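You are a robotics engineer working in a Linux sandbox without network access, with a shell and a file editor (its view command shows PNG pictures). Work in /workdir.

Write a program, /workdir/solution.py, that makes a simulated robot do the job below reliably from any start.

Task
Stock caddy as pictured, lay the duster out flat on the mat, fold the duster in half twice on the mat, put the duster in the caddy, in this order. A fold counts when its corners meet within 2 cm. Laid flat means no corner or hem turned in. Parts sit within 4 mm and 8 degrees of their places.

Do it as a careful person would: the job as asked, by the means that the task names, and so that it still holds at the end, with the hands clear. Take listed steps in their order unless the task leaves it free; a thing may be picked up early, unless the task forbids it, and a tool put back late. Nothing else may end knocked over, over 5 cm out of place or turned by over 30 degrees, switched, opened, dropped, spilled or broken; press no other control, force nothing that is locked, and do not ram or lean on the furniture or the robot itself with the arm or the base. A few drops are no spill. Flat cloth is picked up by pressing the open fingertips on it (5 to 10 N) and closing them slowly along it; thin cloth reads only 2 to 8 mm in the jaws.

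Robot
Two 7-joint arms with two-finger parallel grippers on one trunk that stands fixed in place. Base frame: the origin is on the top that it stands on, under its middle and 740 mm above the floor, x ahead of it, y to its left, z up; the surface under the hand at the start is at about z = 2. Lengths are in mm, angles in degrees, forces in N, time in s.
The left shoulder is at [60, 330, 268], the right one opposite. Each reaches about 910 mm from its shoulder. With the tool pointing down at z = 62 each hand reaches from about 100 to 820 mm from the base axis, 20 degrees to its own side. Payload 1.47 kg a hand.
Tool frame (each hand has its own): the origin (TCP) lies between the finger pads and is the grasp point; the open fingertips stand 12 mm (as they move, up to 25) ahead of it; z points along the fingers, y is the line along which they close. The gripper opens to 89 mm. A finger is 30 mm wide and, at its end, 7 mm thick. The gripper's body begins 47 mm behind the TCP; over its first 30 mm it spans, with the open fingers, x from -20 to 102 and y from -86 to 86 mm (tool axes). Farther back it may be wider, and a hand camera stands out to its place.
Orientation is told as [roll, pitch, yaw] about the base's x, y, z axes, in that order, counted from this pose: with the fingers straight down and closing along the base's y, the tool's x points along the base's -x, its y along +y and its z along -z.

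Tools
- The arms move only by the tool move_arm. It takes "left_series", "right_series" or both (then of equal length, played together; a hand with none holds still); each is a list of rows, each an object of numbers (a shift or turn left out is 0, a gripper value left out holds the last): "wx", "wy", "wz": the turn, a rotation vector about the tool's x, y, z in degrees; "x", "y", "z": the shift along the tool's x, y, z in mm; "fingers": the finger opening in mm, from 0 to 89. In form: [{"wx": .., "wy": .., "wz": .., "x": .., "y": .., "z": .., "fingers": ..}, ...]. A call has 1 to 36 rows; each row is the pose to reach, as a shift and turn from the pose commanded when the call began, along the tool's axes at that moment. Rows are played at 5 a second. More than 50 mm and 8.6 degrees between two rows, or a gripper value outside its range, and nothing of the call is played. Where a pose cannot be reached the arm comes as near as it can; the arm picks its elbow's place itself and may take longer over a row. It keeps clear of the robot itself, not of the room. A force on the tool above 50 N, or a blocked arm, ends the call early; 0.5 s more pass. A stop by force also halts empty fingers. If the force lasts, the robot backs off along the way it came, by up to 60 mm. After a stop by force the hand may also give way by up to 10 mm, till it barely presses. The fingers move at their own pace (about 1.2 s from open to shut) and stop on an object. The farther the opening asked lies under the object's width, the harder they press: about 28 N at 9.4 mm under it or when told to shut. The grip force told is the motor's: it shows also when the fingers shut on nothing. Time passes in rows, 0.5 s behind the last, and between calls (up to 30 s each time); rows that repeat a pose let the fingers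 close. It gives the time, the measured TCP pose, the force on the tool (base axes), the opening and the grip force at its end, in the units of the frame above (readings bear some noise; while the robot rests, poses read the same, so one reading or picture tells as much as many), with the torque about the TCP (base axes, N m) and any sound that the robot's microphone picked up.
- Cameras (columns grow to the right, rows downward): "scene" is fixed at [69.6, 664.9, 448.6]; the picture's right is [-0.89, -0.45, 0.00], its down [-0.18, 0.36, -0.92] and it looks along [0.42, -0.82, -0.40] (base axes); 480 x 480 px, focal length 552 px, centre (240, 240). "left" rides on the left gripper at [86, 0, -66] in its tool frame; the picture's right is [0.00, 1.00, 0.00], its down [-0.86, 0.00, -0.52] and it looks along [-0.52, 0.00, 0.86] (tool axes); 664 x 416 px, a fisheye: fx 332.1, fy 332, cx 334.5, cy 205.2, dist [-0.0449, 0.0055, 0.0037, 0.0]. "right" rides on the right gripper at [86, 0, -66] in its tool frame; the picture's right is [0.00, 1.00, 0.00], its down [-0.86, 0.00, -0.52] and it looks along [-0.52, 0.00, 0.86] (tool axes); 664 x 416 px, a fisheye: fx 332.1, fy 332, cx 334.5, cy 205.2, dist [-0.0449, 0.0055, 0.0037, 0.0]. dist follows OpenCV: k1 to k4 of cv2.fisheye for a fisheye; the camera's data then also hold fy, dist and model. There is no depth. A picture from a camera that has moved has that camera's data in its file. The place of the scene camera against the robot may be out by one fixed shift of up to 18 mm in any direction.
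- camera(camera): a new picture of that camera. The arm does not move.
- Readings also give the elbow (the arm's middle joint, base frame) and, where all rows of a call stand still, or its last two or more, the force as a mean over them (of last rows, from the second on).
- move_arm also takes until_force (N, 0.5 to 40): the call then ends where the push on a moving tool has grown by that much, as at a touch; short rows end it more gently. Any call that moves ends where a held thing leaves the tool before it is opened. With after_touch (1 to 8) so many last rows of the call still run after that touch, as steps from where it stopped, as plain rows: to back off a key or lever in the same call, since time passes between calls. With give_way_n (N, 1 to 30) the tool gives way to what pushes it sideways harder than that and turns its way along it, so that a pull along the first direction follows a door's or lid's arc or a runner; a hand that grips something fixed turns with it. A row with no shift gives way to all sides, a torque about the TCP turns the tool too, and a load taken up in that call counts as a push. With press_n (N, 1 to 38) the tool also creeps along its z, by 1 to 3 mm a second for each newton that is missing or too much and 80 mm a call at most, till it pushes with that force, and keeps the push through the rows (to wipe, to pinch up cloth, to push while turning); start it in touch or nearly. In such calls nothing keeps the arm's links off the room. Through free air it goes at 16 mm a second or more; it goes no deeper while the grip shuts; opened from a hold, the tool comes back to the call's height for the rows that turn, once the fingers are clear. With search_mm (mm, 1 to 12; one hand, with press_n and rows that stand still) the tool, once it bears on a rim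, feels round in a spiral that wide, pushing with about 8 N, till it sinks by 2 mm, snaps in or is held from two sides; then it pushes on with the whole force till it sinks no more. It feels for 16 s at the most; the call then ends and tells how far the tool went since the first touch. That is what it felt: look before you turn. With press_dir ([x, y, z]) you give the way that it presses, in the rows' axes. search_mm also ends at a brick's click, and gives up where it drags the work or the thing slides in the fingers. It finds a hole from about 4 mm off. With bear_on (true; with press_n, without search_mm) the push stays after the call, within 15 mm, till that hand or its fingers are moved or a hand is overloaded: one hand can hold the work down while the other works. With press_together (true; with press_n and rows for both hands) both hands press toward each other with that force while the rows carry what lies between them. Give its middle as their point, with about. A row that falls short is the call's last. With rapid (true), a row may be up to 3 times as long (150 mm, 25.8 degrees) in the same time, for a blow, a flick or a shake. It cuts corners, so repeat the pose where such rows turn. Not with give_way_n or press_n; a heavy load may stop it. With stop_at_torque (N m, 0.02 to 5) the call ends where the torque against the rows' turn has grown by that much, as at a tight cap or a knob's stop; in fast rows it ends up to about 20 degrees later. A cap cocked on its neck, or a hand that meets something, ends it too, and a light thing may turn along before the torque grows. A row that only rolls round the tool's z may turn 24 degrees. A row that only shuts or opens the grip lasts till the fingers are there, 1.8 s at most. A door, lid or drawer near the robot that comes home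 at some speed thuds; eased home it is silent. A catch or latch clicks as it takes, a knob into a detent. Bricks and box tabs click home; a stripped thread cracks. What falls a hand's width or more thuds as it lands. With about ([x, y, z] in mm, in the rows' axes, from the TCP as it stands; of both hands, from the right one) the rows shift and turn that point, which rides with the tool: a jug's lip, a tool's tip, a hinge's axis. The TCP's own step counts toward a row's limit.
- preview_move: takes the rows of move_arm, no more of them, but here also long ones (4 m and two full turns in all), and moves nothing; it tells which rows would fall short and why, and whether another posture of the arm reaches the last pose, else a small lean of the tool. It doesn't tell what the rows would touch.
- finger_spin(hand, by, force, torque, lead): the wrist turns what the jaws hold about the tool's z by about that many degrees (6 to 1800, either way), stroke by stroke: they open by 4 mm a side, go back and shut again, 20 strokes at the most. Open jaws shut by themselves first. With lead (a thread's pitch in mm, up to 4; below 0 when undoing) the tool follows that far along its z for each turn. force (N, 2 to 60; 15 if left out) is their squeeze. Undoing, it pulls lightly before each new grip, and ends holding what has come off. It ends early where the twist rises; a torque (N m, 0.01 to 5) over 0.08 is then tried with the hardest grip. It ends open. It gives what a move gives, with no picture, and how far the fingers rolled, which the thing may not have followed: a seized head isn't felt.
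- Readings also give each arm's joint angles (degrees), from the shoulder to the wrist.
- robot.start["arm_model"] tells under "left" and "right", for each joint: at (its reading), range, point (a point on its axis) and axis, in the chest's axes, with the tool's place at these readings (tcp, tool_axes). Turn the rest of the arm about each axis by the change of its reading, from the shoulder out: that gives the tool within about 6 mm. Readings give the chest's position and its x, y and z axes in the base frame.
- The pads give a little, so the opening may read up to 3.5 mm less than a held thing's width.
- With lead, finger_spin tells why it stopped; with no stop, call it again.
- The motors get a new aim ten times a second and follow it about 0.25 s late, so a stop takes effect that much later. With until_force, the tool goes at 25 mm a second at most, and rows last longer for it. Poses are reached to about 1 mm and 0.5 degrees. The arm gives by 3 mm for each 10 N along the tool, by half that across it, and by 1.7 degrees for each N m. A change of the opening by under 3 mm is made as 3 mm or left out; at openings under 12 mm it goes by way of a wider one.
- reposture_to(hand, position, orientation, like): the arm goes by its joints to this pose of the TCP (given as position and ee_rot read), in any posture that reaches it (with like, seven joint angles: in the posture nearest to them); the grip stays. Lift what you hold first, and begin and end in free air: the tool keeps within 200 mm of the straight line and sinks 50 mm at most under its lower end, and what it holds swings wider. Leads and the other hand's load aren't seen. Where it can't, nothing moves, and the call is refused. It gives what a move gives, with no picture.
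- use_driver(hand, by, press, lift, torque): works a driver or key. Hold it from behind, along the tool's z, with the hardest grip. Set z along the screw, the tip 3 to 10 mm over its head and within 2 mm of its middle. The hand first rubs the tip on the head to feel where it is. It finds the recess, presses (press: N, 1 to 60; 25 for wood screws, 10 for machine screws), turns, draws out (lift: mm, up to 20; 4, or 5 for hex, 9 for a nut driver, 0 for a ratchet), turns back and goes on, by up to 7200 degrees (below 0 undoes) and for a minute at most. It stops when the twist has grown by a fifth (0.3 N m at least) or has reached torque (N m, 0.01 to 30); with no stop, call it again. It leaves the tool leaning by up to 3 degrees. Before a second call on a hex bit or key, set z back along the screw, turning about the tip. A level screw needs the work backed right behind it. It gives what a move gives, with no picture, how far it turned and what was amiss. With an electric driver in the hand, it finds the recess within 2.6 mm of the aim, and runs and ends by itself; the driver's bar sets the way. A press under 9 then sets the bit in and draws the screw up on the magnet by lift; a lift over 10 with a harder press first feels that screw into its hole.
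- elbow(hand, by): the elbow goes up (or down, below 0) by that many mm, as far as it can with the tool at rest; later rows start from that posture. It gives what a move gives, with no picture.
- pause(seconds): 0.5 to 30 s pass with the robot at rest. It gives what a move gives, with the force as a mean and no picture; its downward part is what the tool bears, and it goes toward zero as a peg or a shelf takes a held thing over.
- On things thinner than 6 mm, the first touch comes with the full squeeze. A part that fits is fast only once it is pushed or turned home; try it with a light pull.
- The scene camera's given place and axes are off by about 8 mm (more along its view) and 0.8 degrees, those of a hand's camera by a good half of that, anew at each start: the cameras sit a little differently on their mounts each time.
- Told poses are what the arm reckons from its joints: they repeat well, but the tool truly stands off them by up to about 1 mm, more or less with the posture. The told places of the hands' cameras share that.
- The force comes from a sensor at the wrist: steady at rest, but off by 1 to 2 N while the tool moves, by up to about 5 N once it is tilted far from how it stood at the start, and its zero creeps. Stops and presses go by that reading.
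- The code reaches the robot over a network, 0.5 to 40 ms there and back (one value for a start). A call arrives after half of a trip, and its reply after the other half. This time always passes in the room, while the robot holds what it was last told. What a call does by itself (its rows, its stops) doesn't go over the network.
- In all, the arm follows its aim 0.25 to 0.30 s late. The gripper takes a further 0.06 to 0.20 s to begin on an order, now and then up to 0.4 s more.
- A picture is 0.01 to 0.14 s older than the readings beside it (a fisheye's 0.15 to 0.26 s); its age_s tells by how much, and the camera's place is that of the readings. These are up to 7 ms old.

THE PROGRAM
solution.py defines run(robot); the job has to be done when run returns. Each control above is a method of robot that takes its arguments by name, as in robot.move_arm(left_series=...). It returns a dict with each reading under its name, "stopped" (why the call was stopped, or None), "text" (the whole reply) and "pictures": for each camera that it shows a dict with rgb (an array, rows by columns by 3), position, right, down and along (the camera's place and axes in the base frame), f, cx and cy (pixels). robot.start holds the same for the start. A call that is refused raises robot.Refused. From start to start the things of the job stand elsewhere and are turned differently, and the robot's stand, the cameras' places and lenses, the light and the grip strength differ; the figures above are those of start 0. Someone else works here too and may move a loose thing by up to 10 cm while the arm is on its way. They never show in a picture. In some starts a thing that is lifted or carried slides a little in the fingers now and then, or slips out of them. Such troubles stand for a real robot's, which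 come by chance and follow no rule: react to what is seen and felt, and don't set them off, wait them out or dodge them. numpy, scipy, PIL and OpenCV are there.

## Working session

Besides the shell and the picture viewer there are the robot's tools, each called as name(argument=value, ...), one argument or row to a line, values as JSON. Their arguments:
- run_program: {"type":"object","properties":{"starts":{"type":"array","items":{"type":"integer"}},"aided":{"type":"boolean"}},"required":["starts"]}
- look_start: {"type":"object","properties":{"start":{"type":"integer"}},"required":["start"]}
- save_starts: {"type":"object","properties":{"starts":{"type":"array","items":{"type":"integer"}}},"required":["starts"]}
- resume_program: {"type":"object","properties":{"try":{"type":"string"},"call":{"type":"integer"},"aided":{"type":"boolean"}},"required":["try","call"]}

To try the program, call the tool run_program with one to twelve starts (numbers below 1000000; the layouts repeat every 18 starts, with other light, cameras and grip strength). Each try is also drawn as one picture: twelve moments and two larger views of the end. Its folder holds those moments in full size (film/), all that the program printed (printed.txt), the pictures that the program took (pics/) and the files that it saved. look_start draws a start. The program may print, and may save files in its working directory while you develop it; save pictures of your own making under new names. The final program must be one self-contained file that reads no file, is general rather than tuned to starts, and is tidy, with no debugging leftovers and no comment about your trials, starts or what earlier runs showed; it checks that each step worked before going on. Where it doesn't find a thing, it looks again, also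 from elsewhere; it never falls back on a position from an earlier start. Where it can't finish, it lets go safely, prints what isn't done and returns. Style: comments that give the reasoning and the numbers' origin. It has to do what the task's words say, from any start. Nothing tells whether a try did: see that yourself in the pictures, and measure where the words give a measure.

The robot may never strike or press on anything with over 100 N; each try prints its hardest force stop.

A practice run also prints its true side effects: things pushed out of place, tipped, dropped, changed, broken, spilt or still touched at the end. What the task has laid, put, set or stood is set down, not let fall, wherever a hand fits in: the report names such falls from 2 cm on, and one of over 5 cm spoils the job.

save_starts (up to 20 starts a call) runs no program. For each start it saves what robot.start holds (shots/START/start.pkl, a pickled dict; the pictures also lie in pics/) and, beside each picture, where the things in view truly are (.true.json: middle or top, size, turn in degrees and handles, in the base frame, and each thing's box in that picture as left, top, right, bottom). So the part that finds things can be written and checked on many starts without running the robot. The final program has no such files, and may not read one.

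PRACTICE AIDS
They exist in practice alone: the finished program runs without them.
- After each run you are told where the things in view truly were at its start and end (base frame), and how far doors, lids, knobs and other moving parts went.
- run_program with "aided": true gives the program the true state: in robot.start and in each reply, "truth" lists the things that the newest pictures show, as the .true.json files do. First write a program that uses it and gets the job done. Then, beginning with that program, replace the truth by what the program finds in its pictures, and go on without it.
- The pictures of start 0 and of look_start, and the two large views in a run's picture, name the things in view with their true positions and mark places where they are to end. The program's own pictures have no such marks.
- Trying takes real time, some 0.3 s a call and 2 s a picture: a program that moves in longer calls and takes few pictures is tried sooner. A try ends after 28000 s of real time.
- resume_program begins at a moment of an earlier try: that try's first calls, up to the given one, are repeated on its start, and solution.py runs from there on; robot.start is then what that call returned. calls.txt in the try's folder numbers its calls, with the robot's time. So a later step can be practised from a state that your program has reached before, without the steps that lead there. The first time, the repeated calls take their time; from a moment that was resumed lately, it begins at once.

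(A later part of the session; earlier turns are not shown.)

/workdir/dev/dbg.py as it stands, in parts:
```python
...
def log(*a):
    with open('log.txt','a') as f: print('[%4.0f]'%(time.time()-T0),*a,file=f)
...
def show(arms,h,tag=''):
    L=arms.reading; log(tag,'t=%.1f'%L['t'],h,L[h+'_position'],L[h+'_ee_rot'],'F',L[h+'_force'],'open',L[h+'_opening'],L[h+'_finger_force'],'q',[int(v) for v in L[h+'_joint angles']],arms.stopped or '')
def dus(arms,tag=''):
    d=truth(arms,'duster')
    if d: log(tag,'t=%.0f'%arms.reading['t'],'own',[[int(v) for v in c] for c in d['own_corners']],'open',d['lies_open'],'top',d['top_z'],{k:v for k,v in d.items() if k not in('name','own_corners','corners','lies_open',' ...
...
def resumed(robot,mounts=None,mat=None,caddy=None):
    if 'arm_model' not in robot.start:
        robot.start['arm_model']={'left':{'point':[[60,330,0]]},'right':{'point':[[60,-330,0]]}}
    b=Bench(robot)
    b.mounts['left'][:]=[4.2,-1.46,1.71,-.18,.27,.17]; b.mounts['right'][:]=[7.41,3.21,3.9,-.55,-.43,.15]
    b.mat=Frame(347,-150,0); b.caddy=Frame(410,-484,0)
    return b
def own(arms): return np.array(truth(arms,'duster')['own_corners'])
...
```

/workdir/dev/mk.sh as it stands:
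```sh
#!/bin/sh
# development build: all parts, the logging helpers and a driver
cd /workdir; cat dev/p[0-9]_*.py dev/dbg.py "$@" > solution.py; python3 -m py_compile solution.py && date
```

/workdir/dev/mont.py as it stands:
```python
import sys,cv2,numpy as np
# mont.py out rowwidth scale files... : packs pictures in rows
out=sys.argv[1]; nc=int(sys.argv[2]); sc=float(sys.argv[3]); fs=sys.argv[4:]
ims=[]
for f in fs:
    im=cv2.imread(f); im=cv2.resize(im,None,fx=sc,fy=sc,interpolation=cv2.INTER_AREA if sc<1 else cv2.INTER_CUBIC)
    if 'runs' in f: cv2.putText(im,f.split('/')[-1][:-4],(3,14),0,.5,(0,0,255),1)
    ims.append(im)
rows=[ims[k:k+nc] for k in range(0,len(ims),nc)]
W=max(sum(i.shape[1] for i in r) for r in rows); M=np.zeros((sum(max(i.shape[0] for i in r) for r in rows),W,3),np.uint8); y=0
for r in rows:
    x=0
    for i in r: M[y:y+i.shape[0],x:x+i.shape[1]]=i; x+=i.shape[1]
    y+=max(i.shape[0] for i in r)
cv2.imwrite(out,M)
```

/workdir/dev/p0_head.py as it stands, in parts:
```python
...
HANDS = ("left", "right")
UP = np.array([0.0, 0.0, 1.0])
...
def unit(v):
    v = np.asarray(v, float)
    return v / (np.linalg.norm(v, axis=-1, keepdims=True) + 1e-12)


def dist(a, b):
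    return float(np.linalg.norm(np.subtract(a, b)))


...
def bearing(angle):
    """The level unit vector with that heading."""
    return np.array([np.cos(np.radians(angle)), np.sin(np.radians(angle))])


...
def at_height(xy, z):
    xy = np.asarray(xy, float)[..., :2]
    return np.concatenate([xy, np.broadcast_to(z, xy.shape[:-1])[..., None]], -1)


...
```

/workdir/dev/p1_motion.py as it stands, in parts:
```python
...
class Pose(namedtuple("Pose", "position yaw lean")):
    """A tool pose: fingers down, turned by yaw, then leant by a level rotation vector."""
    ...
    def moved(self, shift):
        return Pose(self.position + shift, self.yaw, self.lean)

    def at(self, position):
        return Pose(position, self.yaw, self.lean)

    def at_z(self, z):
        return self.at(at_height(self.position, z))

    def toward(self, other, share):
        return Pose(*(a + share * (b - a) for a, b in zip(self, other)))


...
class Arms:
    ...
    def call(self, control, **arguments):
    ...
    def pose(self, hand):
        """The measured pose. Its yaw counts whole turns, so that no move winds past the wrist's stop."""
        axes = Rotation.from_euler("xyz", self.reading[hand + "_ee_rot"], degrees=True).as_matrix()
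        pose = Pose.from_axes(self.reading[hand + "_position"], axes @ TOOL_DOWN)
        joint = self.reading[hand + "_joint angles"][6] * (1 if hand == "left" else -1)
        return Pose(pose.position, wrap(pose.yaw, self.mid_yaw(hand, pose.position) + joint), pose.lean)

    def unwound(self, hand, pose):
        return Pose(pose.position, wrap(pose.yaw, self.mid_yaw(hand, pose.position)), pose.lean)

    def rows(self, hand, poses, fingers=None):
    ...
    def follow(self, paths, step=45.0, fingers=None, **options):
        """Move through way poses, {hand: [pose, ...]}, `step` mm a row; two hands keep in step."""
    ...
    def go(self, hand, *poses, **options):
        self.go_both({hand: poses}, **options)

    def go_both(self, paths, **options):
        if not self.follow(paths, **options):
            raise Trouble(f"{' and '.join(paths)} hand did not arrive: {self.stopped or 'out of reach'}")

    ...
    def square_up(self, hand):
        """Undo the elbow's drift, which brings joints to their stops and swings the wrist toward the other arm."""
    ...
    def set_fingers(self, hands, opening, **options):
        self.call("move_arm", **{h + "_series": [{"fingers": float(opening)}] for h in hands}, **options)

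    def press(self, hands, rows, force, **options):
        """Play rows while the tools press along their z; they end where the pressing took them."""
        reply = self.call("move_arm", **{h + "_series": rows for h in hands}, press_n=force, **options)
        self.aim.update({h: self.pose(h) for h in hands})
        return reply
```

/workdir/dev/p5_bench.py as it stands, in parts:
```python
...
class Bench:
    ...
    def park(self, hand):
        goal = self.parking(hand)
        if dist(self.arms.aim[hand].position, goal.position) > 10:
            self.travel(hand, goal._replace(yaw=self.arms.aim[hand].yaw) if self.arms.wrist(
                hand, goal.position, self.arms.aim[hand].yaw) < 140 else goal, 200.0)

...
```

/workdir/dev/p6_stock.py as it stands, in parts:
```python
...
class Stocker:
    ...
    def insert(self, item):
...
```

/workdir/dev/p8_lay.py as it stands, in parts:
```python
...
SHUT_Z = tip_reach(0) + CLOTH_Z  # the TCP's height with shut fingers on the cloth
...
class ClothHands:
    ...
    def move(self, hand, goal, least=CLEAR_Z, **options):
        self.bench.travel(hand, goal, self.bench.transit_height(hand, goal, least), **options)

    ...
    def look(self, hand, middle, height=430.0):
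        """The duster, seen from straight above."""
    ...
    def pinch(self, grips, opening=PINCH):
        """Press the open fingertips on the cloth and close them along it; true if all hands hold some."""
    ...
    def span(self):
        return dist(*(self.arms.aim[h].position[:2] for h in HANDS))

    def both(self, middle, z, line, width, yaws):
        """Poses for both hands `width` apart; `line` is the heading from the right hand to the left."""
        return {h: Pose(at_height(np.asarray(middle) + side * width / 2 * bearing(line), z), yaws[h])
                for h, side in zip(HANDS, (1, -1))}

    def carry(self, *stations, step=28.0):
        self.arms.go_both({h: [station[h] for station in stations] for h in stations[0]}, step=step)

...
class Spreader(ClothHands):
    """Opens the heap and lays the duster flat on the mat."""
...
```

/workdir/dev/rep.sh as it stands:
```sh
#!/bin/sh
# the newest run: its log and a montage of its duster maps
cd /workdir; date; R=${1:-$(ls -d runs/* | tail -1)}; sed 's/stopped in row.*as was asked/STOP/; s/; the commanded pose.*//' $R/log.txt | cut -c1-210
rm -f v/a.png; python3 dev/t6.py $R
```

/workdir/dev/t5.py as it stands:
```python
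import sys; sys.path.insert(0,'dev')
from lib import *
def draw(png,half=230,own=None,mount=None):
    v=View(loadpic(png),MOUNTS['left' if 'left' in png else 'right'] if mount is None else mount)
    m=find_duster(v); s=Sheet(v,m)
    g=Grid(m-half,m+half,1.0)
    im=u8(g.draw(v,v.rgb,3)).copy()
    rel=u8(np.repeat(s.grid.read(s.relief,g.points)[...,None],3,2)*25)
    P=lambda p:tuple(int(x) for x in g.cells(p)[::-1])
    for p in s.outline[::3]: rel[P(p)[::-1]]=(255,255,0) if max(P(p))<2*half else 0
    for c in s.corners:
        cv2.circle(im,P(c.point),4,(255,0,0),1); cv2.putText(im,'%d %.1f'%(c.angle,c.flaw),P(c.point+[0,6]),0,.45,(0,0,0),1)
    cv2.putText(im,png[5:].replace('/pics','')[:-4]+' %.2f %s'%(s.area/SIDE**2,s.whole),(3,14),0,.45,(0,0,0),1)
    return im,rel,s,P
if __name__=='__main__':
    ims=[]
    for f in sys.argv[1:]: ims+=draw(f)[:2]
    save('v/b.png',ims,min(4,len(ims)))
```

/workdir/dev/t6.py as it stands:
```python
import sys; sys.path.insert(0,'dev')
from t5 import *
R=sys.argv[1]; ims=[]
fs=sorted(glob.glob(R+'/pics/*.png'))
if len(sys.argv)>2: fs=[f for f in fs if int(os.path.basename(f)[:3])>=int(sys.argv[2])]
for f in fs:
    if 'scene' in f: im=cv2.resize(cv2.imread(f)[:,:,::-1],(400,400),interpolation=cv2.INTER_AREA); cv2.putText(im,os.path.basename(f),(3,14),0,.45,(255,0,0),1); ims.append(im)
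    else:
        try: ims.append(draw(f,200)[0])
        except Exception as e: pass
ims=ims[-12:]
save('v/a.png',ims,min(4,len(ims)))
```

View /workdir/v/b.png

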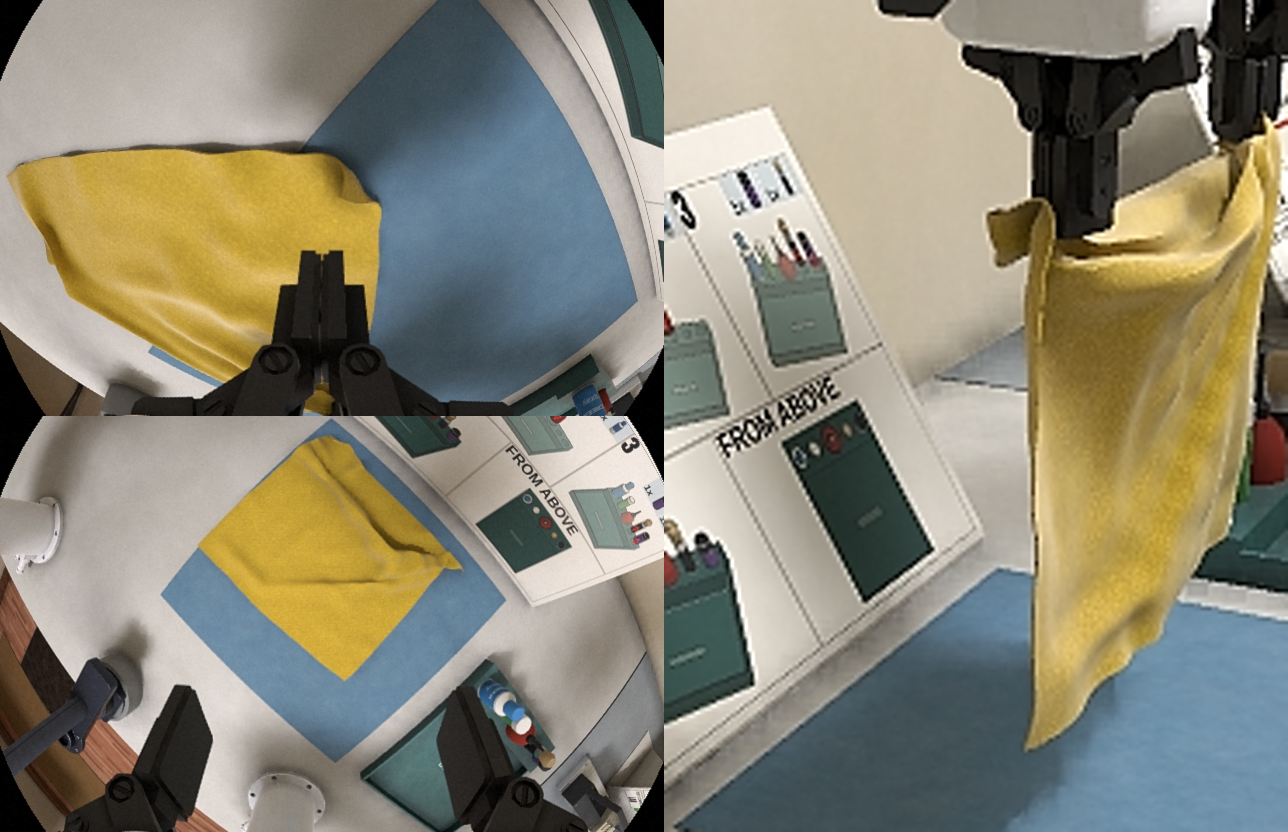

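```bash
cd /workdir; tail -3 runs/024_start0/calls.txt; cat >> dev/dbg.py <<'E'

def xslide(f,moves,force=3.0,step=10.0,hold=0):
    "moves: {hand:(from,to,yaw)}"
    a=f.arms
    G={h:a.unwound(h,Pose([*m[0],SHUT_Z],m[2])) for h,m in moves.items()}
    for h,g in G.items():
        f.move(h,g.at_z(90),least=90,fingers=0); a.square_up(h)
    a.go_both({h:[g.moved(UP*8)] for h,g in G.items()})
    for h,g in G.items(): a.follow({h:[g.moved(UP*-8)]},step=5.0,until_force=2.0)
    n=int(max(dist(m[0],m[1]) for m in moves.values())/step)+1
    series={h+'_series':a.rows(h,[a.aim[h].moved(at_height((np.array(m[1])-m[0])*min(k/n,1),0.)) for k in range(0,n+1+hold)]) for h,m in moves.items()}
    a.call('move_arm',**series,press_n=force)
    for h in moves: a.aim[h]=a.pose(h); show(a,h,'slid')
    dus(a)
    a.go_both({h:[a.aim[h].at_z(90)] for h in moves}); dus(a,'up')
def xsweep(f,h,p,q,yaw,hover=4.0,press=5.0):
    a=f.arms
    g=a.unwound(h,Pose([*p,SHUT_Z+hover],yaw))
    f.move(h,g,least=90,fingers=0)
    a.go(h,g.at([*q,SHUT_Z+hover]),step=10); dus(a,'swept')
    if press:
        a.press([h],[{}]*8,press); show(a,h,'ironed'); dus(a)
    a.go(h,a.aim[h].at_z(90)); dus(a,'up')
E
cat > dev/c9.py <<'E'
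def run(robot):
    b=resumed(robot); a=b.arms; f=Spreader(b)
    xslide(f,{'left':((478,-30),(508,-15),250)})
    b.park('left')
    xslide(f,{'right':((475,-215),(510,-232),-135)})
    b.park('right')
    f.look('left',(380,-110))
    o=own(a)
    # tip
    u=bearing(45); tip=o[2,:2]+272*unit(o[1,:2]-o[2,:2])
    log('tip',tip)
    xsweep(f,'left',tip-55*u,tip-12*u,45+90+0)
    f.look('left',(380,-110))
E
dev/mk.sh dev/c9.py
```

```text
190 357.2 s move_arm
191 358.3 s pause
192 358.3 s camera
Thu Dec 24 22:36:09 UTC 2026
```

resume_program(
  try="024_start0",
  call=192,
  aided=true,
)

```text
start 0: the program ran to its end; ended at 403 s after 23 calls; force stops 0; side effects: none; picture: runs/025_start0/film.png
truly, at the start (base frame, mm): screen spray middle [449.0, 274.0, 58.0], turned 85.0 degrees; swab tube middle [626.0, 182.0, 45.0], turned -84.0 degrees; air blower middle [498.0, 130.0, 54.0], turned -149.0 degrees; keyboard brush middle [426.0, 58.0, 48.0], turned -137.0 degrees; putty pot middle [402.0, 115.0, 30.0], turned 148.0 degrees; duster middle [184.0, 205.0, 17.0], its own corners [[280.0, 258.0, 1.0], [250.0, 203.0, 29.0], [96.0, 129.0, 1.0], [108.0, 250.0, 17.0]], 25% lying open; mat top [347.0, -150.0, 2.0], turned -90.0 degrees; caddy top [288.0, -475.0, 4.0], turned -90.0 degrees; leaflet middle [643.0, -158.0, 133.0], turned -89.0 degrees
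truly, at the end (base frame, mm): screen spray middle [410.0, -394.0, 62.0], turned 60.0 degrees; swab tube middle [410.0, -439.0, 49.0], turned -114.0 degrees; air blower middle [409.0, -488.0, 58.0], turned -157.0 degrees; keyboard brush middle [410.0, -536.0, 52.0], turned -167.0 degrees; putty pot middle [410.0, -576.0, 34.0], turned 118.0 degrees; duster middle [421.0, -122.0, 5.0], its own corners [[542.0, -263.0, 1.0], [532.0, -1.0, 18.0], [275.0, 8.0, 2.0], [309.0, -263.0, 2.0]], 89% lying open; mat top [347.0, -150.0, 2.0], turned -90.0 degrees; caddy top [284.0, -483.0, 4.0], turned -90.0 degrees; caddy middle [313.0, -483.0, 15.0], turned -90.0 degrees; leaflet middle [654.0, -153.0, 133.0], turned -90.0 degrees; black plug middle [339.0, -779.0, 6.0], turned -90.0 degrees
```

```bash
cd /workdir; dev/rep.sh
```

```text
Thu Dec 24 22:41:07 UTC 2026
[ 183] slid t=365.9 left [508.1, -17.3, 27.5] [0.1, -0.3, -110.5] F [-0.8, -0.6, 2.8] open 0.0 22.4 q [23, 35, 16, 104, -13, 41, 116] 
[ 183]  t=366 own [[502, -248, 2], [513, 9, 17], [259, 32, 2], [276, -242, 2]] open 0.89 top 29.0 
[ 186] up t=367 own [[502, -248, 2], [516, 11, 17], [259, 32, 2], [276, -242, 2]] open 0.9 top 29.0 
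[ 195] squared from [ 54.   7. -38. 136.   7.  39. -35.] in 1.5 t=375.6 right [474.8, -215.1, 90.3] [0.1, 0.1, -135.0] F [0.1, -0.1, 0.3] open 0.0 22.7 q [15, 5, 0, 136, 0, 38, -29] 
[ 205] slid t=379.3 right [510.1, -232.0, 28.6] [0.0, 0.1, -135.0] F [-0.9, 0.8, 3.3] open 0.0 22.9 q [13, 18, 0, 130, 0, 30, -33] 
[ 205]  t=379 own [[540, -264, 3], [529, -2, 17], [275, 8, 2], [308, -262, 2]] open 0.89 top 24.0 
[ 207] up t=380 own [[542, -263, 1], [529, -2, 17], [275, 8, 2], [309, -263, 2]] open 0.88 top 24.0 
[ 218] LOOK area 0.88 t=390 own [[542, -263, 1], [529, -2, 17], [275, 8, 2], [309, -263, 2]] open 0.88 top 24.0 
[ 218] [(array([ 309., -261.]), 97, 0.9), (array([ 541., -259.]), 47, 6.7), (array([527.,  12.]), 123, 3.3), (array([277.,   5.]), 86, 0.5)]
[ 218] tip [546.79  -2.7 ]
[ 228] swept t=396 own [[542, -263, 1], [536, 2, 18], [275, 8, 2], [309, -263, 2]] open 0.89 top 25.0 
[ 233] ironed t=398.3 left [537.2, -13.1, 29.8] [-0.6, 0.8, 134.3] F [-4.1, -0.8, 4.3] open 0.0 22.4 q [-9, 55, 57, 96, -54, 59, 21] 
[ 233]  t=398 own [[542, -263, 1], [537, 3, 17], [275, 8, 2], [309, -263, 2]] open 0.89 top 25.0 
[ 235] up t=399 own [[542, -263, 1], [532, -1, 18], [275, 8, 2], [309, -263, 2]] open 0.89 top 25.0 
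[ 240] LOOK area 0.88 t=403 own [[542, -263, 1], [532, -1, 18], [275, 8, 2], [309, -263, 2]] open 0.89 top 25.0 
[ 240] [(array([ 310., -262.]), 95, 0.8), (array([ 540., -258.]), 48, 5.8), (array([531.,  11.]), 122, 3.0), (array([277.,   5.]), 86, 0.5)]
```

```bash
cd /workdir; ls runs/025_start0/pics; python3 - <<'E'
import sys; sys.path.insert(0,'dev')
from lib import *
E
cat dev/t6.py; cat dev/lib.py
```

```text
230_left.json
230_left.png
248_left.json
248_left.png
255_left.json
255_left.png
import sys; sys.path.insert(0,'dev')
from t5 import *
R=sys.argv[1]; ims=[]
fs=sorted(glob.glob(R+'/pics/*.png'))
if len(sys.argv)>2: fs=[f for f in fs if int(os.path.basename(f)[:3])>=int(sys.argv[2])]
for f in fs:
    if 'scene' in f: im=cv2.resize(cv2.imread(f)[:,:,::-1],(400,400),interpolation=cv2.INTER_AREA); cv2.putText(im,os.path.basename(f),(3,14),0,.45,(255,0,0),1); ims.append(im)
    else:
        try: ims.append(draw(f,200)[0])
        except Exception as e: pass
ims=ims[-12:]
save('v/a.png',ims,min(4,len(ims)))
import glob,json,sys,os
_d=os.path.dirname(os.path.abspath(__file__))
for _f in sorted(glob.glob(_d+'/p[0-9]_*.py')): exec(compile(open(_f).read(),_f,'exec'))
def loadpic(png):
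    c=json.load(open(png[:-4]+'.json')); c['rgb']=cv2.imread(png)[:,:,::-1].copy()
    for k in('position','right','down','along'): c[k]=np.array(c[k],float)
    return c
def u8(im): return (np.clip(im,0,1)*255).astype(np.uint8)
def save(name,ims,nc=2):
    H=max(i.shape[0] for i in ims); W=max(i.shape[1] for i in ims)
    M=np.zeros((H*-(-len(ims)//nc),W*nc,3),np.uint8)
    for k,i in enumerate(ims): M[k//nc*H:k//nc*H+i.shape[0],k%nc*W:k%nc*W+i.shape[1]]=i
    cv2.imwrite(name,M[:,:,::-1])
np.set_printoptions(precision=2,suppress=True,linewidth=200)
def log(*a): print(*a)
MOUNTS={'left':np.array([4.2,-1.46,1.71,-.18,.27,.17]),'right':np.array([7.41,3.21,3.9,-.55,-.43,.15])}
def topdown(png,c,half=220,cell=0.8,z=3,mount=None):
    v=View(loadpic(png),MOUNTS['left' if 'left' in png else 'right'] if mount is None else mount)
    g=Grid(np.array(c[:2])-half,np.array(c[:2])+half,cell)
    return u8(g.draw(v,v.rgb,z)).copy(),g,v
```

View /workdir/v/a.png

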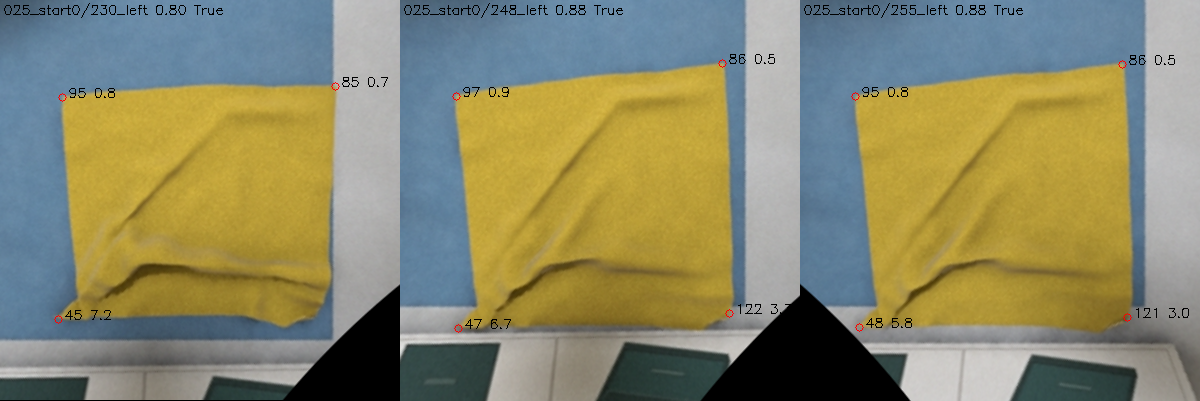

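```bash
cd /workdir; cat > dev/c9.py <<'E'
def run(robot):
    b=resumed(robot); a=b.arms; f=Spreader(b)
    xslide(f,{'left':((290,5),(225,12),180),'right':((300,-220),(235,-213),-180)},step=16)
    o=own(a)
    # stretch hem AB with the right on B, the left near A is too tight: use the diagonal A - C, then hem A - D
    A,D,C,B=o[:,:2]
    xslide(f,{'left':(C+[30,-30],C+[30,-30],135),'right':(A+[-45,12],A+[-15,-18],-225)},force=4.0,step=6)
    o=own(a); A,D,C,B=o[:,:2]
    b.park('right'); f.look('left',(310,-110))
    u=bearing(45); tip=C+272*unit(D-C)
    log('tip',tip)
    xsweep(f,'left',tip-55*u,tip-3*u,135,hover=2.0,press=8)
    f.look('left',(310,-110))
E
dev/mk.sh dev/c9.py
```

```text
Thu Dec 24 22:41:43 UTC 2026
```

resume_program(
  try="024_start0",
  call=192,
  aided=true,
)

```text
start 0: the program ran to its end; ended at 402 s after 25 calls; force stops 0; side effects: none; picture: runs/026_start0/film.png
truly, at the start (base frame, mm): screen spray middle [449.0, 274.0, 58.0], turned 85.0 degrees; swab tube middle [626.0, 182.0, 45.0], turned -84.0 degrees; air blower middle [498.0, 130.0, 54.0], turned -149.0 degrees; keyboard brush middle [426.0, 58.0, 48.0], turned -137.0 degrees; putty pot middle [402.0, 115.0, 30.0], turned 148.0 degrees; duster middle [184.0, 205.0, 17.0], its own corners [[280.0, 258.0, 1.0], [250.0, 203.0, 29.0], [96.0, 129.0, 1.0], [108.0, 250.0, 17.0]], 25% lying open; mat top [347.0, -150.0, 2.0], turned -90.0 degrees; caddy top [288.0, -475.0, 4.0], turned -90.0 degrees; leaflet middle [643.0, -158.0, 133.0], turned -89.0 degrees
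truly, at the end (base frame, mm): screen spray middle [410.0, -394.0, 62.0], turned 60.0 degrees; swab tube middle [410.0, -439.0, 49.0], turned -114.0 degrees; air blower middle [409.0, -488.0, 58.0], turned -157.0 degrees; keyboard brush middle [410.0, -536.0, 52.0], turned -167.0 degrees; putty pot middle [410.0, -576.0, 34.0], turned 118.0 degrees; duster middle [349.0, -108.0, 4.0], its own corners [[489.0, -246.0, 3.0], [467.0, 11.0, 18.0], [207.0, 29.0, 2.0], [233.0, -238.0, 2.0]], 89% lying open; mat top [347.0, -150.0, 2.0], turned -90.0 degrees; caddy top [284.0, -483.0, 4.0], turned -90.0 degrees; caddy middle [313.0, -483.0, 15.0], turned -90.0 degrees; black plug middle [339.0, -779.0, 6.0], turned -90.0 degrees
```

```bash
cd /workdir; dev/rep.sh
```

```text
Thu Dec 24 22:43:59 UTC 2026
[  22] slid t=370.4 left [227.5, 10.4, 27.8] [0.2, 0.1, 179.8] F [1.6, 0.5, 3.7] open 0.0 23.1 q [35, 4, 26, 151, -5, 23, 65] 
[  22] slid t=370.4 right [235.8, -212.9, 27.4] [-0.1, 0.1, 179.9] F [1.3, -0.1, 3.7] open 0.0 22.5 q [38, -24, -7, 180, -7, 23, 38] 
[  22]  t=370 own [[477, -242, 4], [458, 16, 17], [201, 38, 3], [211, -236, 2]] open 0.96 top 17.0 
[  25] up t=372 own [[477, -242, 4], [457, 17, 17], [200, 38, 2], [210, -236, 2]] open 0.96 top 17.0 
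[  47] slid t=383.0 left [229.8, 7.5, 27.6] [0.1, 0.0, 135.0] F [0.6, -0.9, 3.2] open 0.0 23.0 q [37, 5, 23, 150, -5, 24, 21] 
[  47] slid t=383.0 right [461.3, -259.7, 27.2] [-0.1, -0.1, 135.1] F [-1.3, 1.3, 3.3] open 0.0 22.4 q [20, 11, -10, 142, 4, 26, 51] 
[  47]  t=383 own [[504, -247, 3], [453, -3, 17], [204, 34, 8], [233, -236, 2]] open 0.88 top 17.0 
[  50] up t=384 own [[491, -244, 2], [454, -2, 17], [207, 29, 2], [233, -238, 2]] open 0.87 top 18.0 
[  59] LOOK area 0.87 t=390 own [[491, -244, 2], [454, -2, 17], [207, 29, 2], [233, -238, 2]] open 0.87 top 18.0 
[  59] [(array([ 234., -237.]), 96, 0.7), (array([ 487., -243.]), 84, 1.4), (array([450.,  13.]), 128, 3.7), (array([208.,  27.]), 91, 0.8)]
[  59] tip [476.88  -4.87]
[  70] swept t=396 own [[489, -246, 3], [475, 17, 11], [207, 29, 2], [233, -238, 2]] open 0.9 top 13.0 
[  76] ironed t=397.8 left [475.2, -7.7, 27.5] [0.0, -0.1, 135.0] F [-1.6, 1.9, 7.3] open 0.0 22.5 q [25, 30, 14, 112, -11, 38, 2] 
[  76]  t=398 own [[489, -246, 3], [477, 17, 8], [207, 29, 2], [233, -238, 2]] open 0.9 top 13.0 
[  79] up t=399 own [[489, -246, 3], [467, 11, 18], [207, 29, 2], [233, -238, 2]] open 0.89 top 18.0 
[  85] LOOK area 0.89 t=402 own [[489, -246, 3], [467, 11, 18], [207, 29, 2], [233, -238, 2]] open 0.89 top 18.0 
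[  85] [(array([ 234., -237.]), 95, 0.8), (array([ 486., -245.]), 85, 0.9), (array([472.,  16.]), 102, 2.5), (array([208.,  27.]), 91, 0.9)]
```

View /workdir/v/a.png

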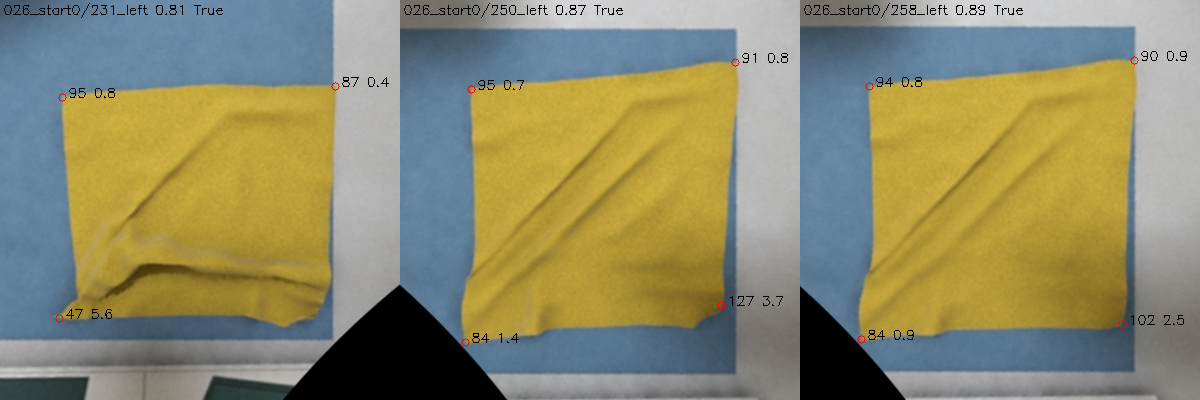

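```bash
cd /workdir; grep -n " 37[0-3]\.[0-9] s" runs/026_start0/calls.txt; cat > dev/c10.py <<'E'
def arc(a,ends,top,n=8):
    P={}
    for h,e in ends.items():
        s=a.aim[h]; P[h]=[]
        for k in range(1,n+1):
            t=np.pi*k/n
            P[h].append(s.toward(e,(1-np.cos(t))/2).moved(UP*top*np.sin(t)))
    return P
def run(robot):
    b=resumed(robot); a=b.arms; f=Spreader(b)
    A,D,C,B=own(a)[:,:2]
    G={'left':Pose([*(C+[24,-20]),SHUT_Z],90),'right':Pose([*(B+[9,24]),SHUT_Z],-180)}
    f.pinch(G)
    E={'left':Pose([472-20,22-20,SHUT_Z+8],90),'right':Pose([*(A+[-9,24]),SHUT_Z+8],-180)}
    P=arc(a,E,90)
    a.go_both({h:p[:4] for h,p in P.items()},step=20); dus(a,'top'); a.call('camera',camera='scene')
    a.go_both({h:p[4:] for h,p in P.items()},step=20); dus(a,'down'); b.look('left','right'); a.call('camera',camera='scene')
    for h in HANDS: show(a,h)
    a.set_fingers(HANDS,20); dus(a,'opened')
    a.go_both({h:[a.aim[h].moved([25,0,0])] for h in HANDS},step=10); dus(a,'wiped')
    a.go_both({h:[a.aim[h].at_z(130)] for h in HANDS}); dus(a,'up')
    b.park('right'); f.look('left',(390,-110),350)
E
dev/mk.sh dev/c10.py
```

```text
198:198 370.4 s move_arm
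199:199 372.1 s move_arm
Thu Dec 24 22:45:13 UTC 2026
```

resume_program(
  try="026_start0",
  call=199,
  aided=true,
)

```text
start 0: the program ran to its end; ended at 405 s after 20 calls; force stops 0; side effects: none; picture: runs/027_start0/film.png
truly, at the start (base frame, mm): screen spray middle [449.0, 274.0, 58.0], turned 85.0 degrees; swab tube middle [626.0, 182.0, 45.0], turned -84.0 degrees; air blower middle [498.0, 130.0, 54.0], turned -149.0 degrees; keyboard brush middle [426.0, 58.0, 48.0], turned -137.0 degrees; putty pot middle [402.0, 115.0, 30.0], turned 148.0 degrees; duster middle [184.0, 205.0, 17.0], its own corners [[280.0, 258.0, 1.0], [250.0, 203.0, 29.0], [96.0, 129.0, 1.0], [108.0, 250.0, 17.0]], 25% lying open; mat top [347.0, -150.0, 2.0], turned -90.0 degrees; caddy top [288.0, -475.0, 4.0], turned -90.0 degrees; leaflet middle [643.0, -158.0, 133.0], turned -89.0 degrees
truly, at the end (base frame, mm): screen spray middle [410.0, -394.0, 62.0], turned 60.0 degrees; swab tube middle [410.0, -439.0, 49.0], turned -114.0 degrees; air blower middle [409.0, -488.0, 58.0], turned -157.0 degrees; keyboard brush middle [410.0, -536.0, 52.0], turned -167.0 degrees; putty pot middle [410.0, -576.0, 34.0], turned 118.0 degrees; duster middle [443.0, -113.0, 7.0], its own corners [[505.0, -236.0, 2.0], [463.0, 26.0, 11.0], [445.0, 18.0, 18.0], [459.0, -230.0, 16.0]], 42% lying open; mat top [347.0, -150.0, 2.0], turned -90.0 degrees; caddy top [284.0, -483.0, 4.0], turned -90.0 degrees; leaflet middle [643.0, -158.0, 133.0], turned -89.0 degrees; caddy middle [313.0, -483.0, 15.0], turned -90.0 degrees; black plug middle [339.0, -779.0, 6.0], turned -90.0 degrees
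```

```bash
cd /workdir; dev/rep.sh
```

```text
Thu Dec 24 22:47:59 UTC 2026
[  38] touch t=380.3 left [224.2, 17.1, 28.3] [-0.1, 0.0, 90.2] F [0.1, -0.2, 0.7] open 30.0 0.2 q [46, 3, 15, 153, -2, 23, -25] STOP
[  41] touch t=381.9 right [219.3, -212.5, 28.0] [-0.1, 0.0, 179.9] F [0.2, 0.1, 2.1] open 30.0 0.0 q [61, -33, -43, 181, -44, 32, 62] STOP
[  63] pinched t=388.6 left [225.3, 14.1, 28.1] [-0.4, 0.6, 90.2] F [-0.5, -2.9, 7.4] open 3.1 7.5 q [46, 3, 15, 153, -2, 22, -25] 
[  63] pinched t=388.6 right [220.1, -210.3, 28.5] [-0.6, 0.0, -180.0] F [-0.6, 5.0, 6.8] open 3.1 8.6 q [61, -33, -43, 180, -44, 31, 62] 
[  63]  t=389 own [[473, -236, 4], [442, 22, 17], [217, 33, 2], [211, -223, 2]] open 0.9 top 17.0 
[  73] top t=391 own [[484, -238, 3], [431, 16, 17], [331, 24, 87], [330, -218, 78]] open 0.5 top 104.0 
[  84] down t=394 own [[502, -236, 2], [448, 26, 4], [444, 19, 4], [454, -232, 7]] open 0.4 top 18.0 
[  93]  t=395.0 left [451.3, 3.5, 33.2] [0.2, -0.2, 89.8] F [0.4, -3.1, 0.6] open 2.7 5.5 q [34, 25, 5, 119, -3, 36, -47] 
[  93]  t=395.0 right [466.6, -219.0, 34.0] [0.3, -0.1, -179.7] F [-0.7, 3.4, 1.4] open 2.7 7.0 q [70, 21, -53, 137, 31, 33, -7] 
[  97] opened t=396 own [[502, -236, 2], [444, 26, 8], [432, 22, 5], [454, -233, 7]] open 0.4 top 20.0 
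[ 101] wiped t=397 own [[505, -236, 2], [466, 26, 6], [457, 22, 6], [462, -226, 10]] open 0.42 top 23.0 
[ 104] up t=398 own [[505, -236, 2], [463, 26, 11], [445, 18, 18], [459, -230, 16]] open 0.42 top 30.0 
[ 112] LOOK area 0.41 t=405 own [[505, -236, 2], [463, 26, 11], [445, 18, 18], [459, -230, 16]] open 0.42 top 30.0 
[ 112] [(array([ 403., -260.]), 92, 0.4), (array([479.,  17.]), 107, 2.6), (array([372.,  25.]), 79, 2.8)]
```

```bash
cd /workdir; ls runs/027_start0/pics/*.png; python3 dev/mont.py v/b.png 3 1 runs/027_start0/pics/*.png
```

```text
runs/027_start0/pics/248_scene.png
runs/027_start0/pics/251_left.png
runs/027_start0/pics/252_right.png
runs/027_start0/pics/253_scene.png
runs/027_start0/pics/260_left.png
```

View /workdir/v/b.png

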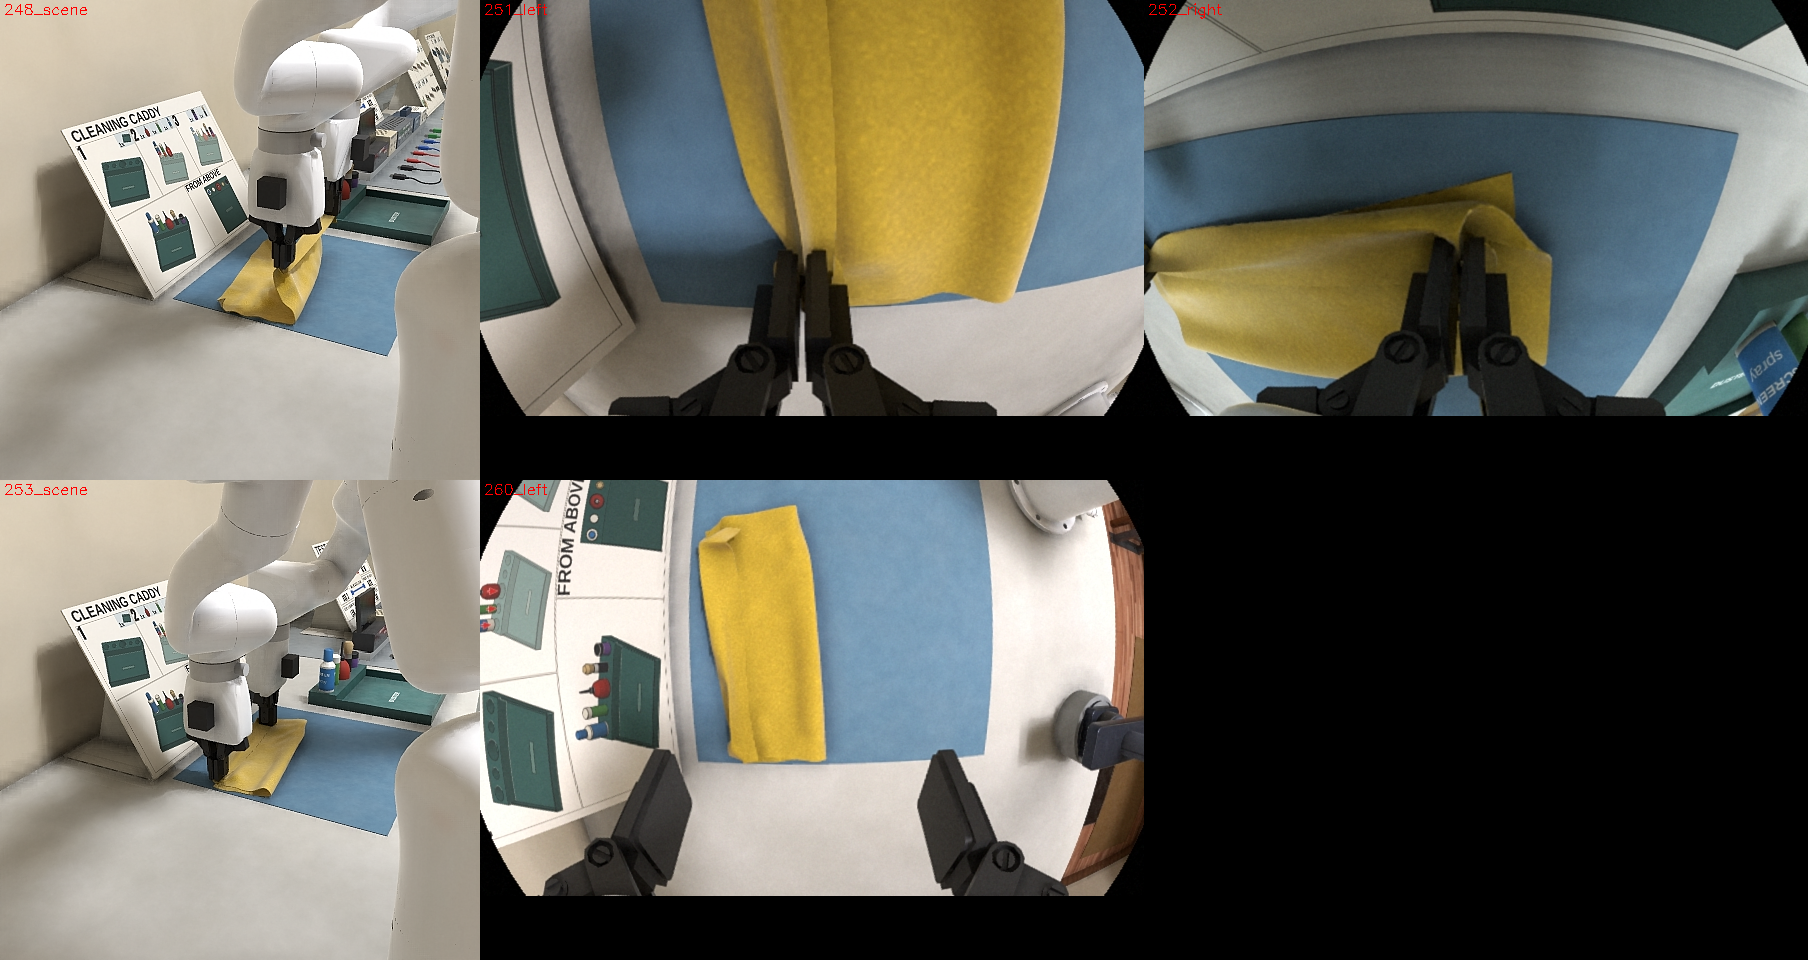

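```bash
cd /workdir; cat > dev/c11.py <<'E'
def run(robot):
    b=resumed(robot); a=b.arms; f=Spreader(b)
    G={'left':Pose([336,12,SHUT_Z],90),'right':Pose([343,-221,SHUT_Z],-270)}
    f.pinch(G)
    w=f.span(); Y={h:a.aim[h].yaw for h in HANDS}
    f.carry(f.both((340,-105),175,90,w,Y),step=20); dus(a,'top')
    f.carry(f.both((300,-125),175,90,w,Y),step=20); b.look('left'); dus(a,'top'); a.call('camera',camera='scene')
    for h in HANDS: show(a,h)
    f.carry(*(f.both((x,-125),z,90,w,Y) for x,z in ((330,145),(440,45),(465,33))),step=20); dus(a,'down'); b.look('left'); a.call('camera',camera='scene')
    a.set_fingers(HANDS,20); dus(a,'opened')
    a.go_both({h:[a.aim[h].at_z(130)] for h in HANDS}); dus(a,'up')
    b.park('right'); f.look('left',(390,-125),350)
E
dev/mk.sh dev/c11.py
```

```text
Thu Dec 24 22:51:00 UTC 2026
```

resume_program(
  try="026_start0",
  call=199,
  aided=true,
)

```text
start 0: the program ran to its end; ended at 404 s after 21 calls; force stops 0; side effects: none; picture: runs/028_start0/film.png
truly, at the start (base frame, mm): screen spray middle [449.0, 274.0, 58.0], turned 85.0 degrees; swab tube middle [626.0, 182.0, 45.0], turned -84.0 degrees; air blower middle [498.0, 130.0, 54.0], turned -149.0 degrees; keyboard brush middle [426.0, 58.0, 48.0], turned -137.0 degrees; putty pot middle [402.0, 115.0, 30.0], turned 148.0 degrees; duster middle [184.0, 205.0, 17.0], its own corners [[280.0, 258.0, 1.0], [250.0, 203.0, 29.0], [96.0, 129.0, 1.0], [108.0, 250.0, 17.0]], 25% lying open; mat top [347.0, -150.0, 2.0], turned -90.0 degrees; caddy top [288.0, -475.0, 4.0], turned -90.0 degrees; leaflet middle [643.0, -158.0, 133.0], turned -89.0 degrees
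truly, at the end (base frame, mm): screen spray middle [410.0, -394.0, 62.0], turned 60.0 degrees; swab tube middle [410.0, -439.0, 49.0], turned -114.0 degrees; air blower middle [409.0, -488.0, 58.0], turned -157.0 degrees; keyboard brush middle [410.0, -536.0, 52.0], turned -167.0 degrees; putty pot middle [410.0, -576.0, 34.0], turned 118.0 degrees; duster middle [378.0, -60.0, 11.0], its own corners [[475.0, -158.0, 3.0], [365.0, -15.0, 2.0], [393.0, 87.0, 1.0], [231.0, -98.0, 2.0]], 53% lying open; mat top [347.0, -150.0, 2.0], turned -90.0 degrees; caddy top [284.0, -483.0, 4.0], turned -90.0 degrees; leaflet middle [643.0, -158.0, 133.0], turned -89.0 degrees; caddy middle [313.0, -483.0, 15.0], turned -90.0 degrees; black plug middle [339.0, -779.0, 6.0], turned -90.0 degrees
```

```bash
cd /workdir; dev/rep.sh; R=$(ls -d runs/* | tail -1); python3 dev/mont.py v/b.png 3 0.8 $R/pics/*.png
```

```text
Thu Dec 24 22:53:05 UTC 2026
[  15] touch t=382.2 left [336.2, 12.1, 28.4] [-0.1, 0.0, 90.2] F [0.6, -0.4, 1.1] open 30.0 0.0 q [36, 13, 11, 139, -5, 27, -36] STOP
[  19] touch t=383.8 right [342.1, -221.1, 28.2] [-0.1, -0.2, 90.0] F [-0.5, -0.2, 1.8] open 30.0 0.1 q [11, -5, 10, 163, 2, 21, 109] STOP
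[  28] pinched t=386.7 left [337.1, 10.8, 28.2] [-0.1, 0.1, 90.2] F [-0.8, 1.5, 8.3] open 2.1 28.3 q [36, 13, 11, 139, -5, 27, -36] 
[  28] pinched t=386.7 right [342.7, -220.9, 27.2] [-0.4, -0.1, 90.0] F [-3.1, -0.7, 15.2] open 0.0 22.8 q [11, -4, 10, 163, 2, 20, 109] 
[  28]  t=387 own [[472, -242, 3], [446, 19, 17], [232, 46, 1], [224, -232, 2]] open 0.88 top 17.0 
[  37] top t=389 own [[478, -161, 3], [336, 6, 31], [352, 81, 46], [215, -132, 2]] open 0.48 top 154.0 
[  48] top t=391 own [[471, -139, 3], [306, -21, 33], [318, 64, 53], [215, -132, 2]] open 0.42 top 158.0 
[  49]  t=391.0 left [300.4, -9.8, 175.0] [0.0, 0.0, 90.2] F [0.8, 0.1, -0.6] open 2.1 28.1 q [37, -6, 17, 133, 2, 53, -37] 
[  49]  t=391.0 right [299.8, -241.4, 173.0] [0.2, -0.1, 89.9] F [0.0, 0.1, 0.2] open 0.0 22.5 q [12, -42, 7, 161, 6, 60, 105] 
[  62] down t=394 own [[475, -158, 3], [367, -14, 6], [387, 80, 1], [231, -98, 2]] open 0.52 top 44.0 
[  70] opened t=396 own [[475, -158, 3], [365, -15, 2], [393, 86, 1], [231, -98, 2]] open 0.53 top 38.0 
[  72] up t=398 own [[475, -158, 3], [365, -15, 2], [393, 87, 1], [231, -98, 2]] open 0.53 top 38.0 
[  80] LOOK area 0.53 t=404 own [[475, -158, 3], [365, -15, 2], [393, 87, 1], [231, -98, 2]] open 0.53 top 38.0 
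[  80] [(array([ 473., -158.]), 85, 0.6), (array([476.,   7.]), 119, 2.9), (array([392.,  83.]), 90, 0.2), (array([318.,  19.]), 132, 4.7), (array([232., -99.]), 97, 0.8)]
```

```bash
cd /workdir; cat > dev/c12.py <<'E'
def tq(a,h,tag,z=None):
    r=a.reading; ax=a.pose(h).axes
    T=np.array(r[h+'_ft_torque'])-(0 if z is None else z[1]); F=np.array(r[h+'_force'])-(0 if z is None else z[0])
    log(tag,'t %.1f'%r['t'],'z',r[h+'_position'][2],'rot',r[h+'_ee_rot'],'Ftool',F@ax,'Ttool(mNm)',1000*T@ax,'open',r[h+'_opening'],r[h+'_finger_force'])
    return np.array(r[h+'_force']),np.array(r[h+'_ft_torque'])
def run(robot):
    b=resumed(robot); a=b.arms; f=Spreader(b); h='right'
    g=Pose([343,-221,SHUT_Z],-270)
    f.move(h,g.at_z(60),fingers=30); a.square_up(h)
    a.go(h,g.moved(UP*10)); a.call('pause',seconds=.5); z=tq(a,h,'free')
    a.follow({h:[g.moved(UP*-8)]},step=5.0,until_force=2.5); tq(a,h,'touch',z)
    a.press([h],[{}]*3,7); tq(a,h,'press',z)
    for w in (0.5,0.5,-1,-0.5,-0.5,1):
        a.press([h],[{'wx':float(w)}]*3,7); tq(a,h,'wx %s'%w,z)
    a.press([h],[{'wx':1.0}]*3,7); tq(a,h,'wx +1',z)
    a.press([h],[{}]*6,7,give_way_n=1.0); tq(a,h,'give way',z)
    o=own(a)
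    a.press([h],[{'fingers':float(x),'z':0.01*k} for k,x in enumerate([30,27,24,21,18,15,12,6,0,0,0])],7); tq(a,h,'pinch',z); log(own(a)-o)
E
dev/mk.sh dev/c12.py
```

```text
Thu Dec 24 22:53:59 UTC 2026
```

resume_program(
  try="026_start0",
  call=199,
  aided=true,
)

```text
start 0: the program ran to its end; ended at 398 s after 14 calls; force stops 0; side effects: duster is still touched; picture: runs/029_start0/film.png
truly, at the start (base frame, mm): screen spray middle [449.0, 274.0, 58.0], turned 85.0 degrees; swab tube middle [626.0, 182.0, 45.0], turned -84.0 degrees; air blower middle [498.0, 130.0, 54.0], turned -149.0 degrees; keyboard brush middle [426.0, 58.0, 48.0], turned -137.0 degrees; putty pot middle [402.0, 115.0, 30.0], turned 148.0 degrees; duster middle [184.0, 205.0, 17.0], its own corners [[280.0, 258.0, 1.0], [250.0, 203.0, 29.0], [96.0, 129.0, 1.0], [108.0, 250.0, 17.0]], 25% lying open; mat top [347.0, -150.0, 2.0], turned -90.0 degrees; caddy top [288.0, -475.0, 4.0], turned -90.0 degrees; leaflet middle [643.0, -158.0, 133.0], turned -89.0 degrees
truly, at the end (base frame, mm): duster middle [342.0, -103.0, 4.0], its own corners [[466.0, -247.0, 4.0], [456.0, 15.0, 17.0], [200.0, 33.0, 2.0], [224.0, -242.0, 2.0]], 93% lying open; mat top [347.0, -150.0, 2.0], turned -90.0 degrees; caddy middle [313.0, -483.0, 15.0], turned -90.0 degrees; leaflet middle [643.0, -158.0, 133.0], turned -89.0 degrees
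```

```bash
cd /workdir; dev/rep.sh 2>&1 | grep -v Traceback | head -40
```

```text
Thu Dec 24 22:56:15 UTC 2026
[   9] free t 377.4 z 38.3 rot [-0.2, 0.0, 90.0] Ftool [ 0.3  0.1 -0.2] Ttool(mNm) [  0.   -50.     0.17] open 30.0 0.1
[  12] touch t 378.7 z 28.1 rot [-0.2, 0.0, 90.0] Ftool [-0.3 -0.1 -1.2] Ttool(mNm) [-0.   40.03  9.86] open 30.0 0.0
[  15] press t 379.9 z 27.8 rot [-0.2, 0.0, 90.0] Ftool [-0.5   0.78 -5.9 ] Ttool(mNm) [-100.     50.03    9.83] open 30.0 0.8
[  18] wx 0.5 t 381.0 z 27.9 rot [-0.2, 0.0, 90.0] Ftool [-0.6   0.68 -5.2 ] Ttool(mNm) [-80.    60.03   9.79] open 30.0 0.3
[  21] wx 0.5 t 382.1 z 28.0 rot [-1.0, 0.1, 90.0] Ftool [-0.39  0.49 -6.31] Ttool(mNm) [-140.02   40.16    9.06] open 30.0 0.4
[  24] wx -1 t 383.3 z 27.8 rot [0.0, 0.0, 90.0] Ftool [-0.4  1.2 -7.4] Ttool(mNm) [-10.  70.  10.] open 30.0 0.3
[  27] wx -0.5 t 384.4 z 27.7 rot [0.4, -0.1, 89.9] Ftool [ 1.49  0.15 -7.  ] Ttool(mNm) [ 70.31 149.67  30.92] open 30.0 0.1
[  30] wx -0.5 t 385.6 z 27.7 rot [0.3, -0.1, 89.9] Ftool [ 1.49  0.13 -7.  ] Ttool(mNm) [ 90.31 149.68  30.63] open 30.0 0.5
[  33] wx 1 t 386.7 z 27.7 rot [0.0, -0.1, 89.9] Ftool [-0.31  1.2  -7.6 ] Ttool(mNm) [-49.84  70.09  20.09] open 30.0 0.8
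[  37] wx +1 t 387.8 z 27.9 rot [-1.0, -0.1, 89.9] Ftool [-0.11  0.87 -7.52] Ttool(mNm) [-129.93   30.4     9.7 ] open 30.0 0.9
[  42] give way t 389.6 z 27.8 rot [-0.5, 0.1, 89.8] Ftool [-0.69 -0.04 -4.7 ] Ttool(mNm) [-79.84  50.36   9.42] open 30.0 0.1
[  69] pinch t 398.3 z 27.6 rot [-0.5, 0.2, 90.2] Ftool [-1.08  0.04 -6.9 ] Ttool(mNm) [-10.1   29.96  -0.3 ] open 2.3 11.0
[  69] [[-11.  -5.   0.]
 [ -1.  -2.   0.]
 [  0.  -5.   0.]
 [ 13.  -6.   0.]]
  File "/workdir/dev/t6.py", line 12, in <module>
    save('v/a.png',ims,min(4,len(ims)))
    ~~~~^^^^^^^^^^^^^^^^^^^^^^^^^^^^^^^
  File "/workdir/dev/lib.py", line 10, in save
    H=max(i.shape[0] for i in ims); W=max(i.shape[1] for i in ims)
ValueError: max() iterable argument is empty
```

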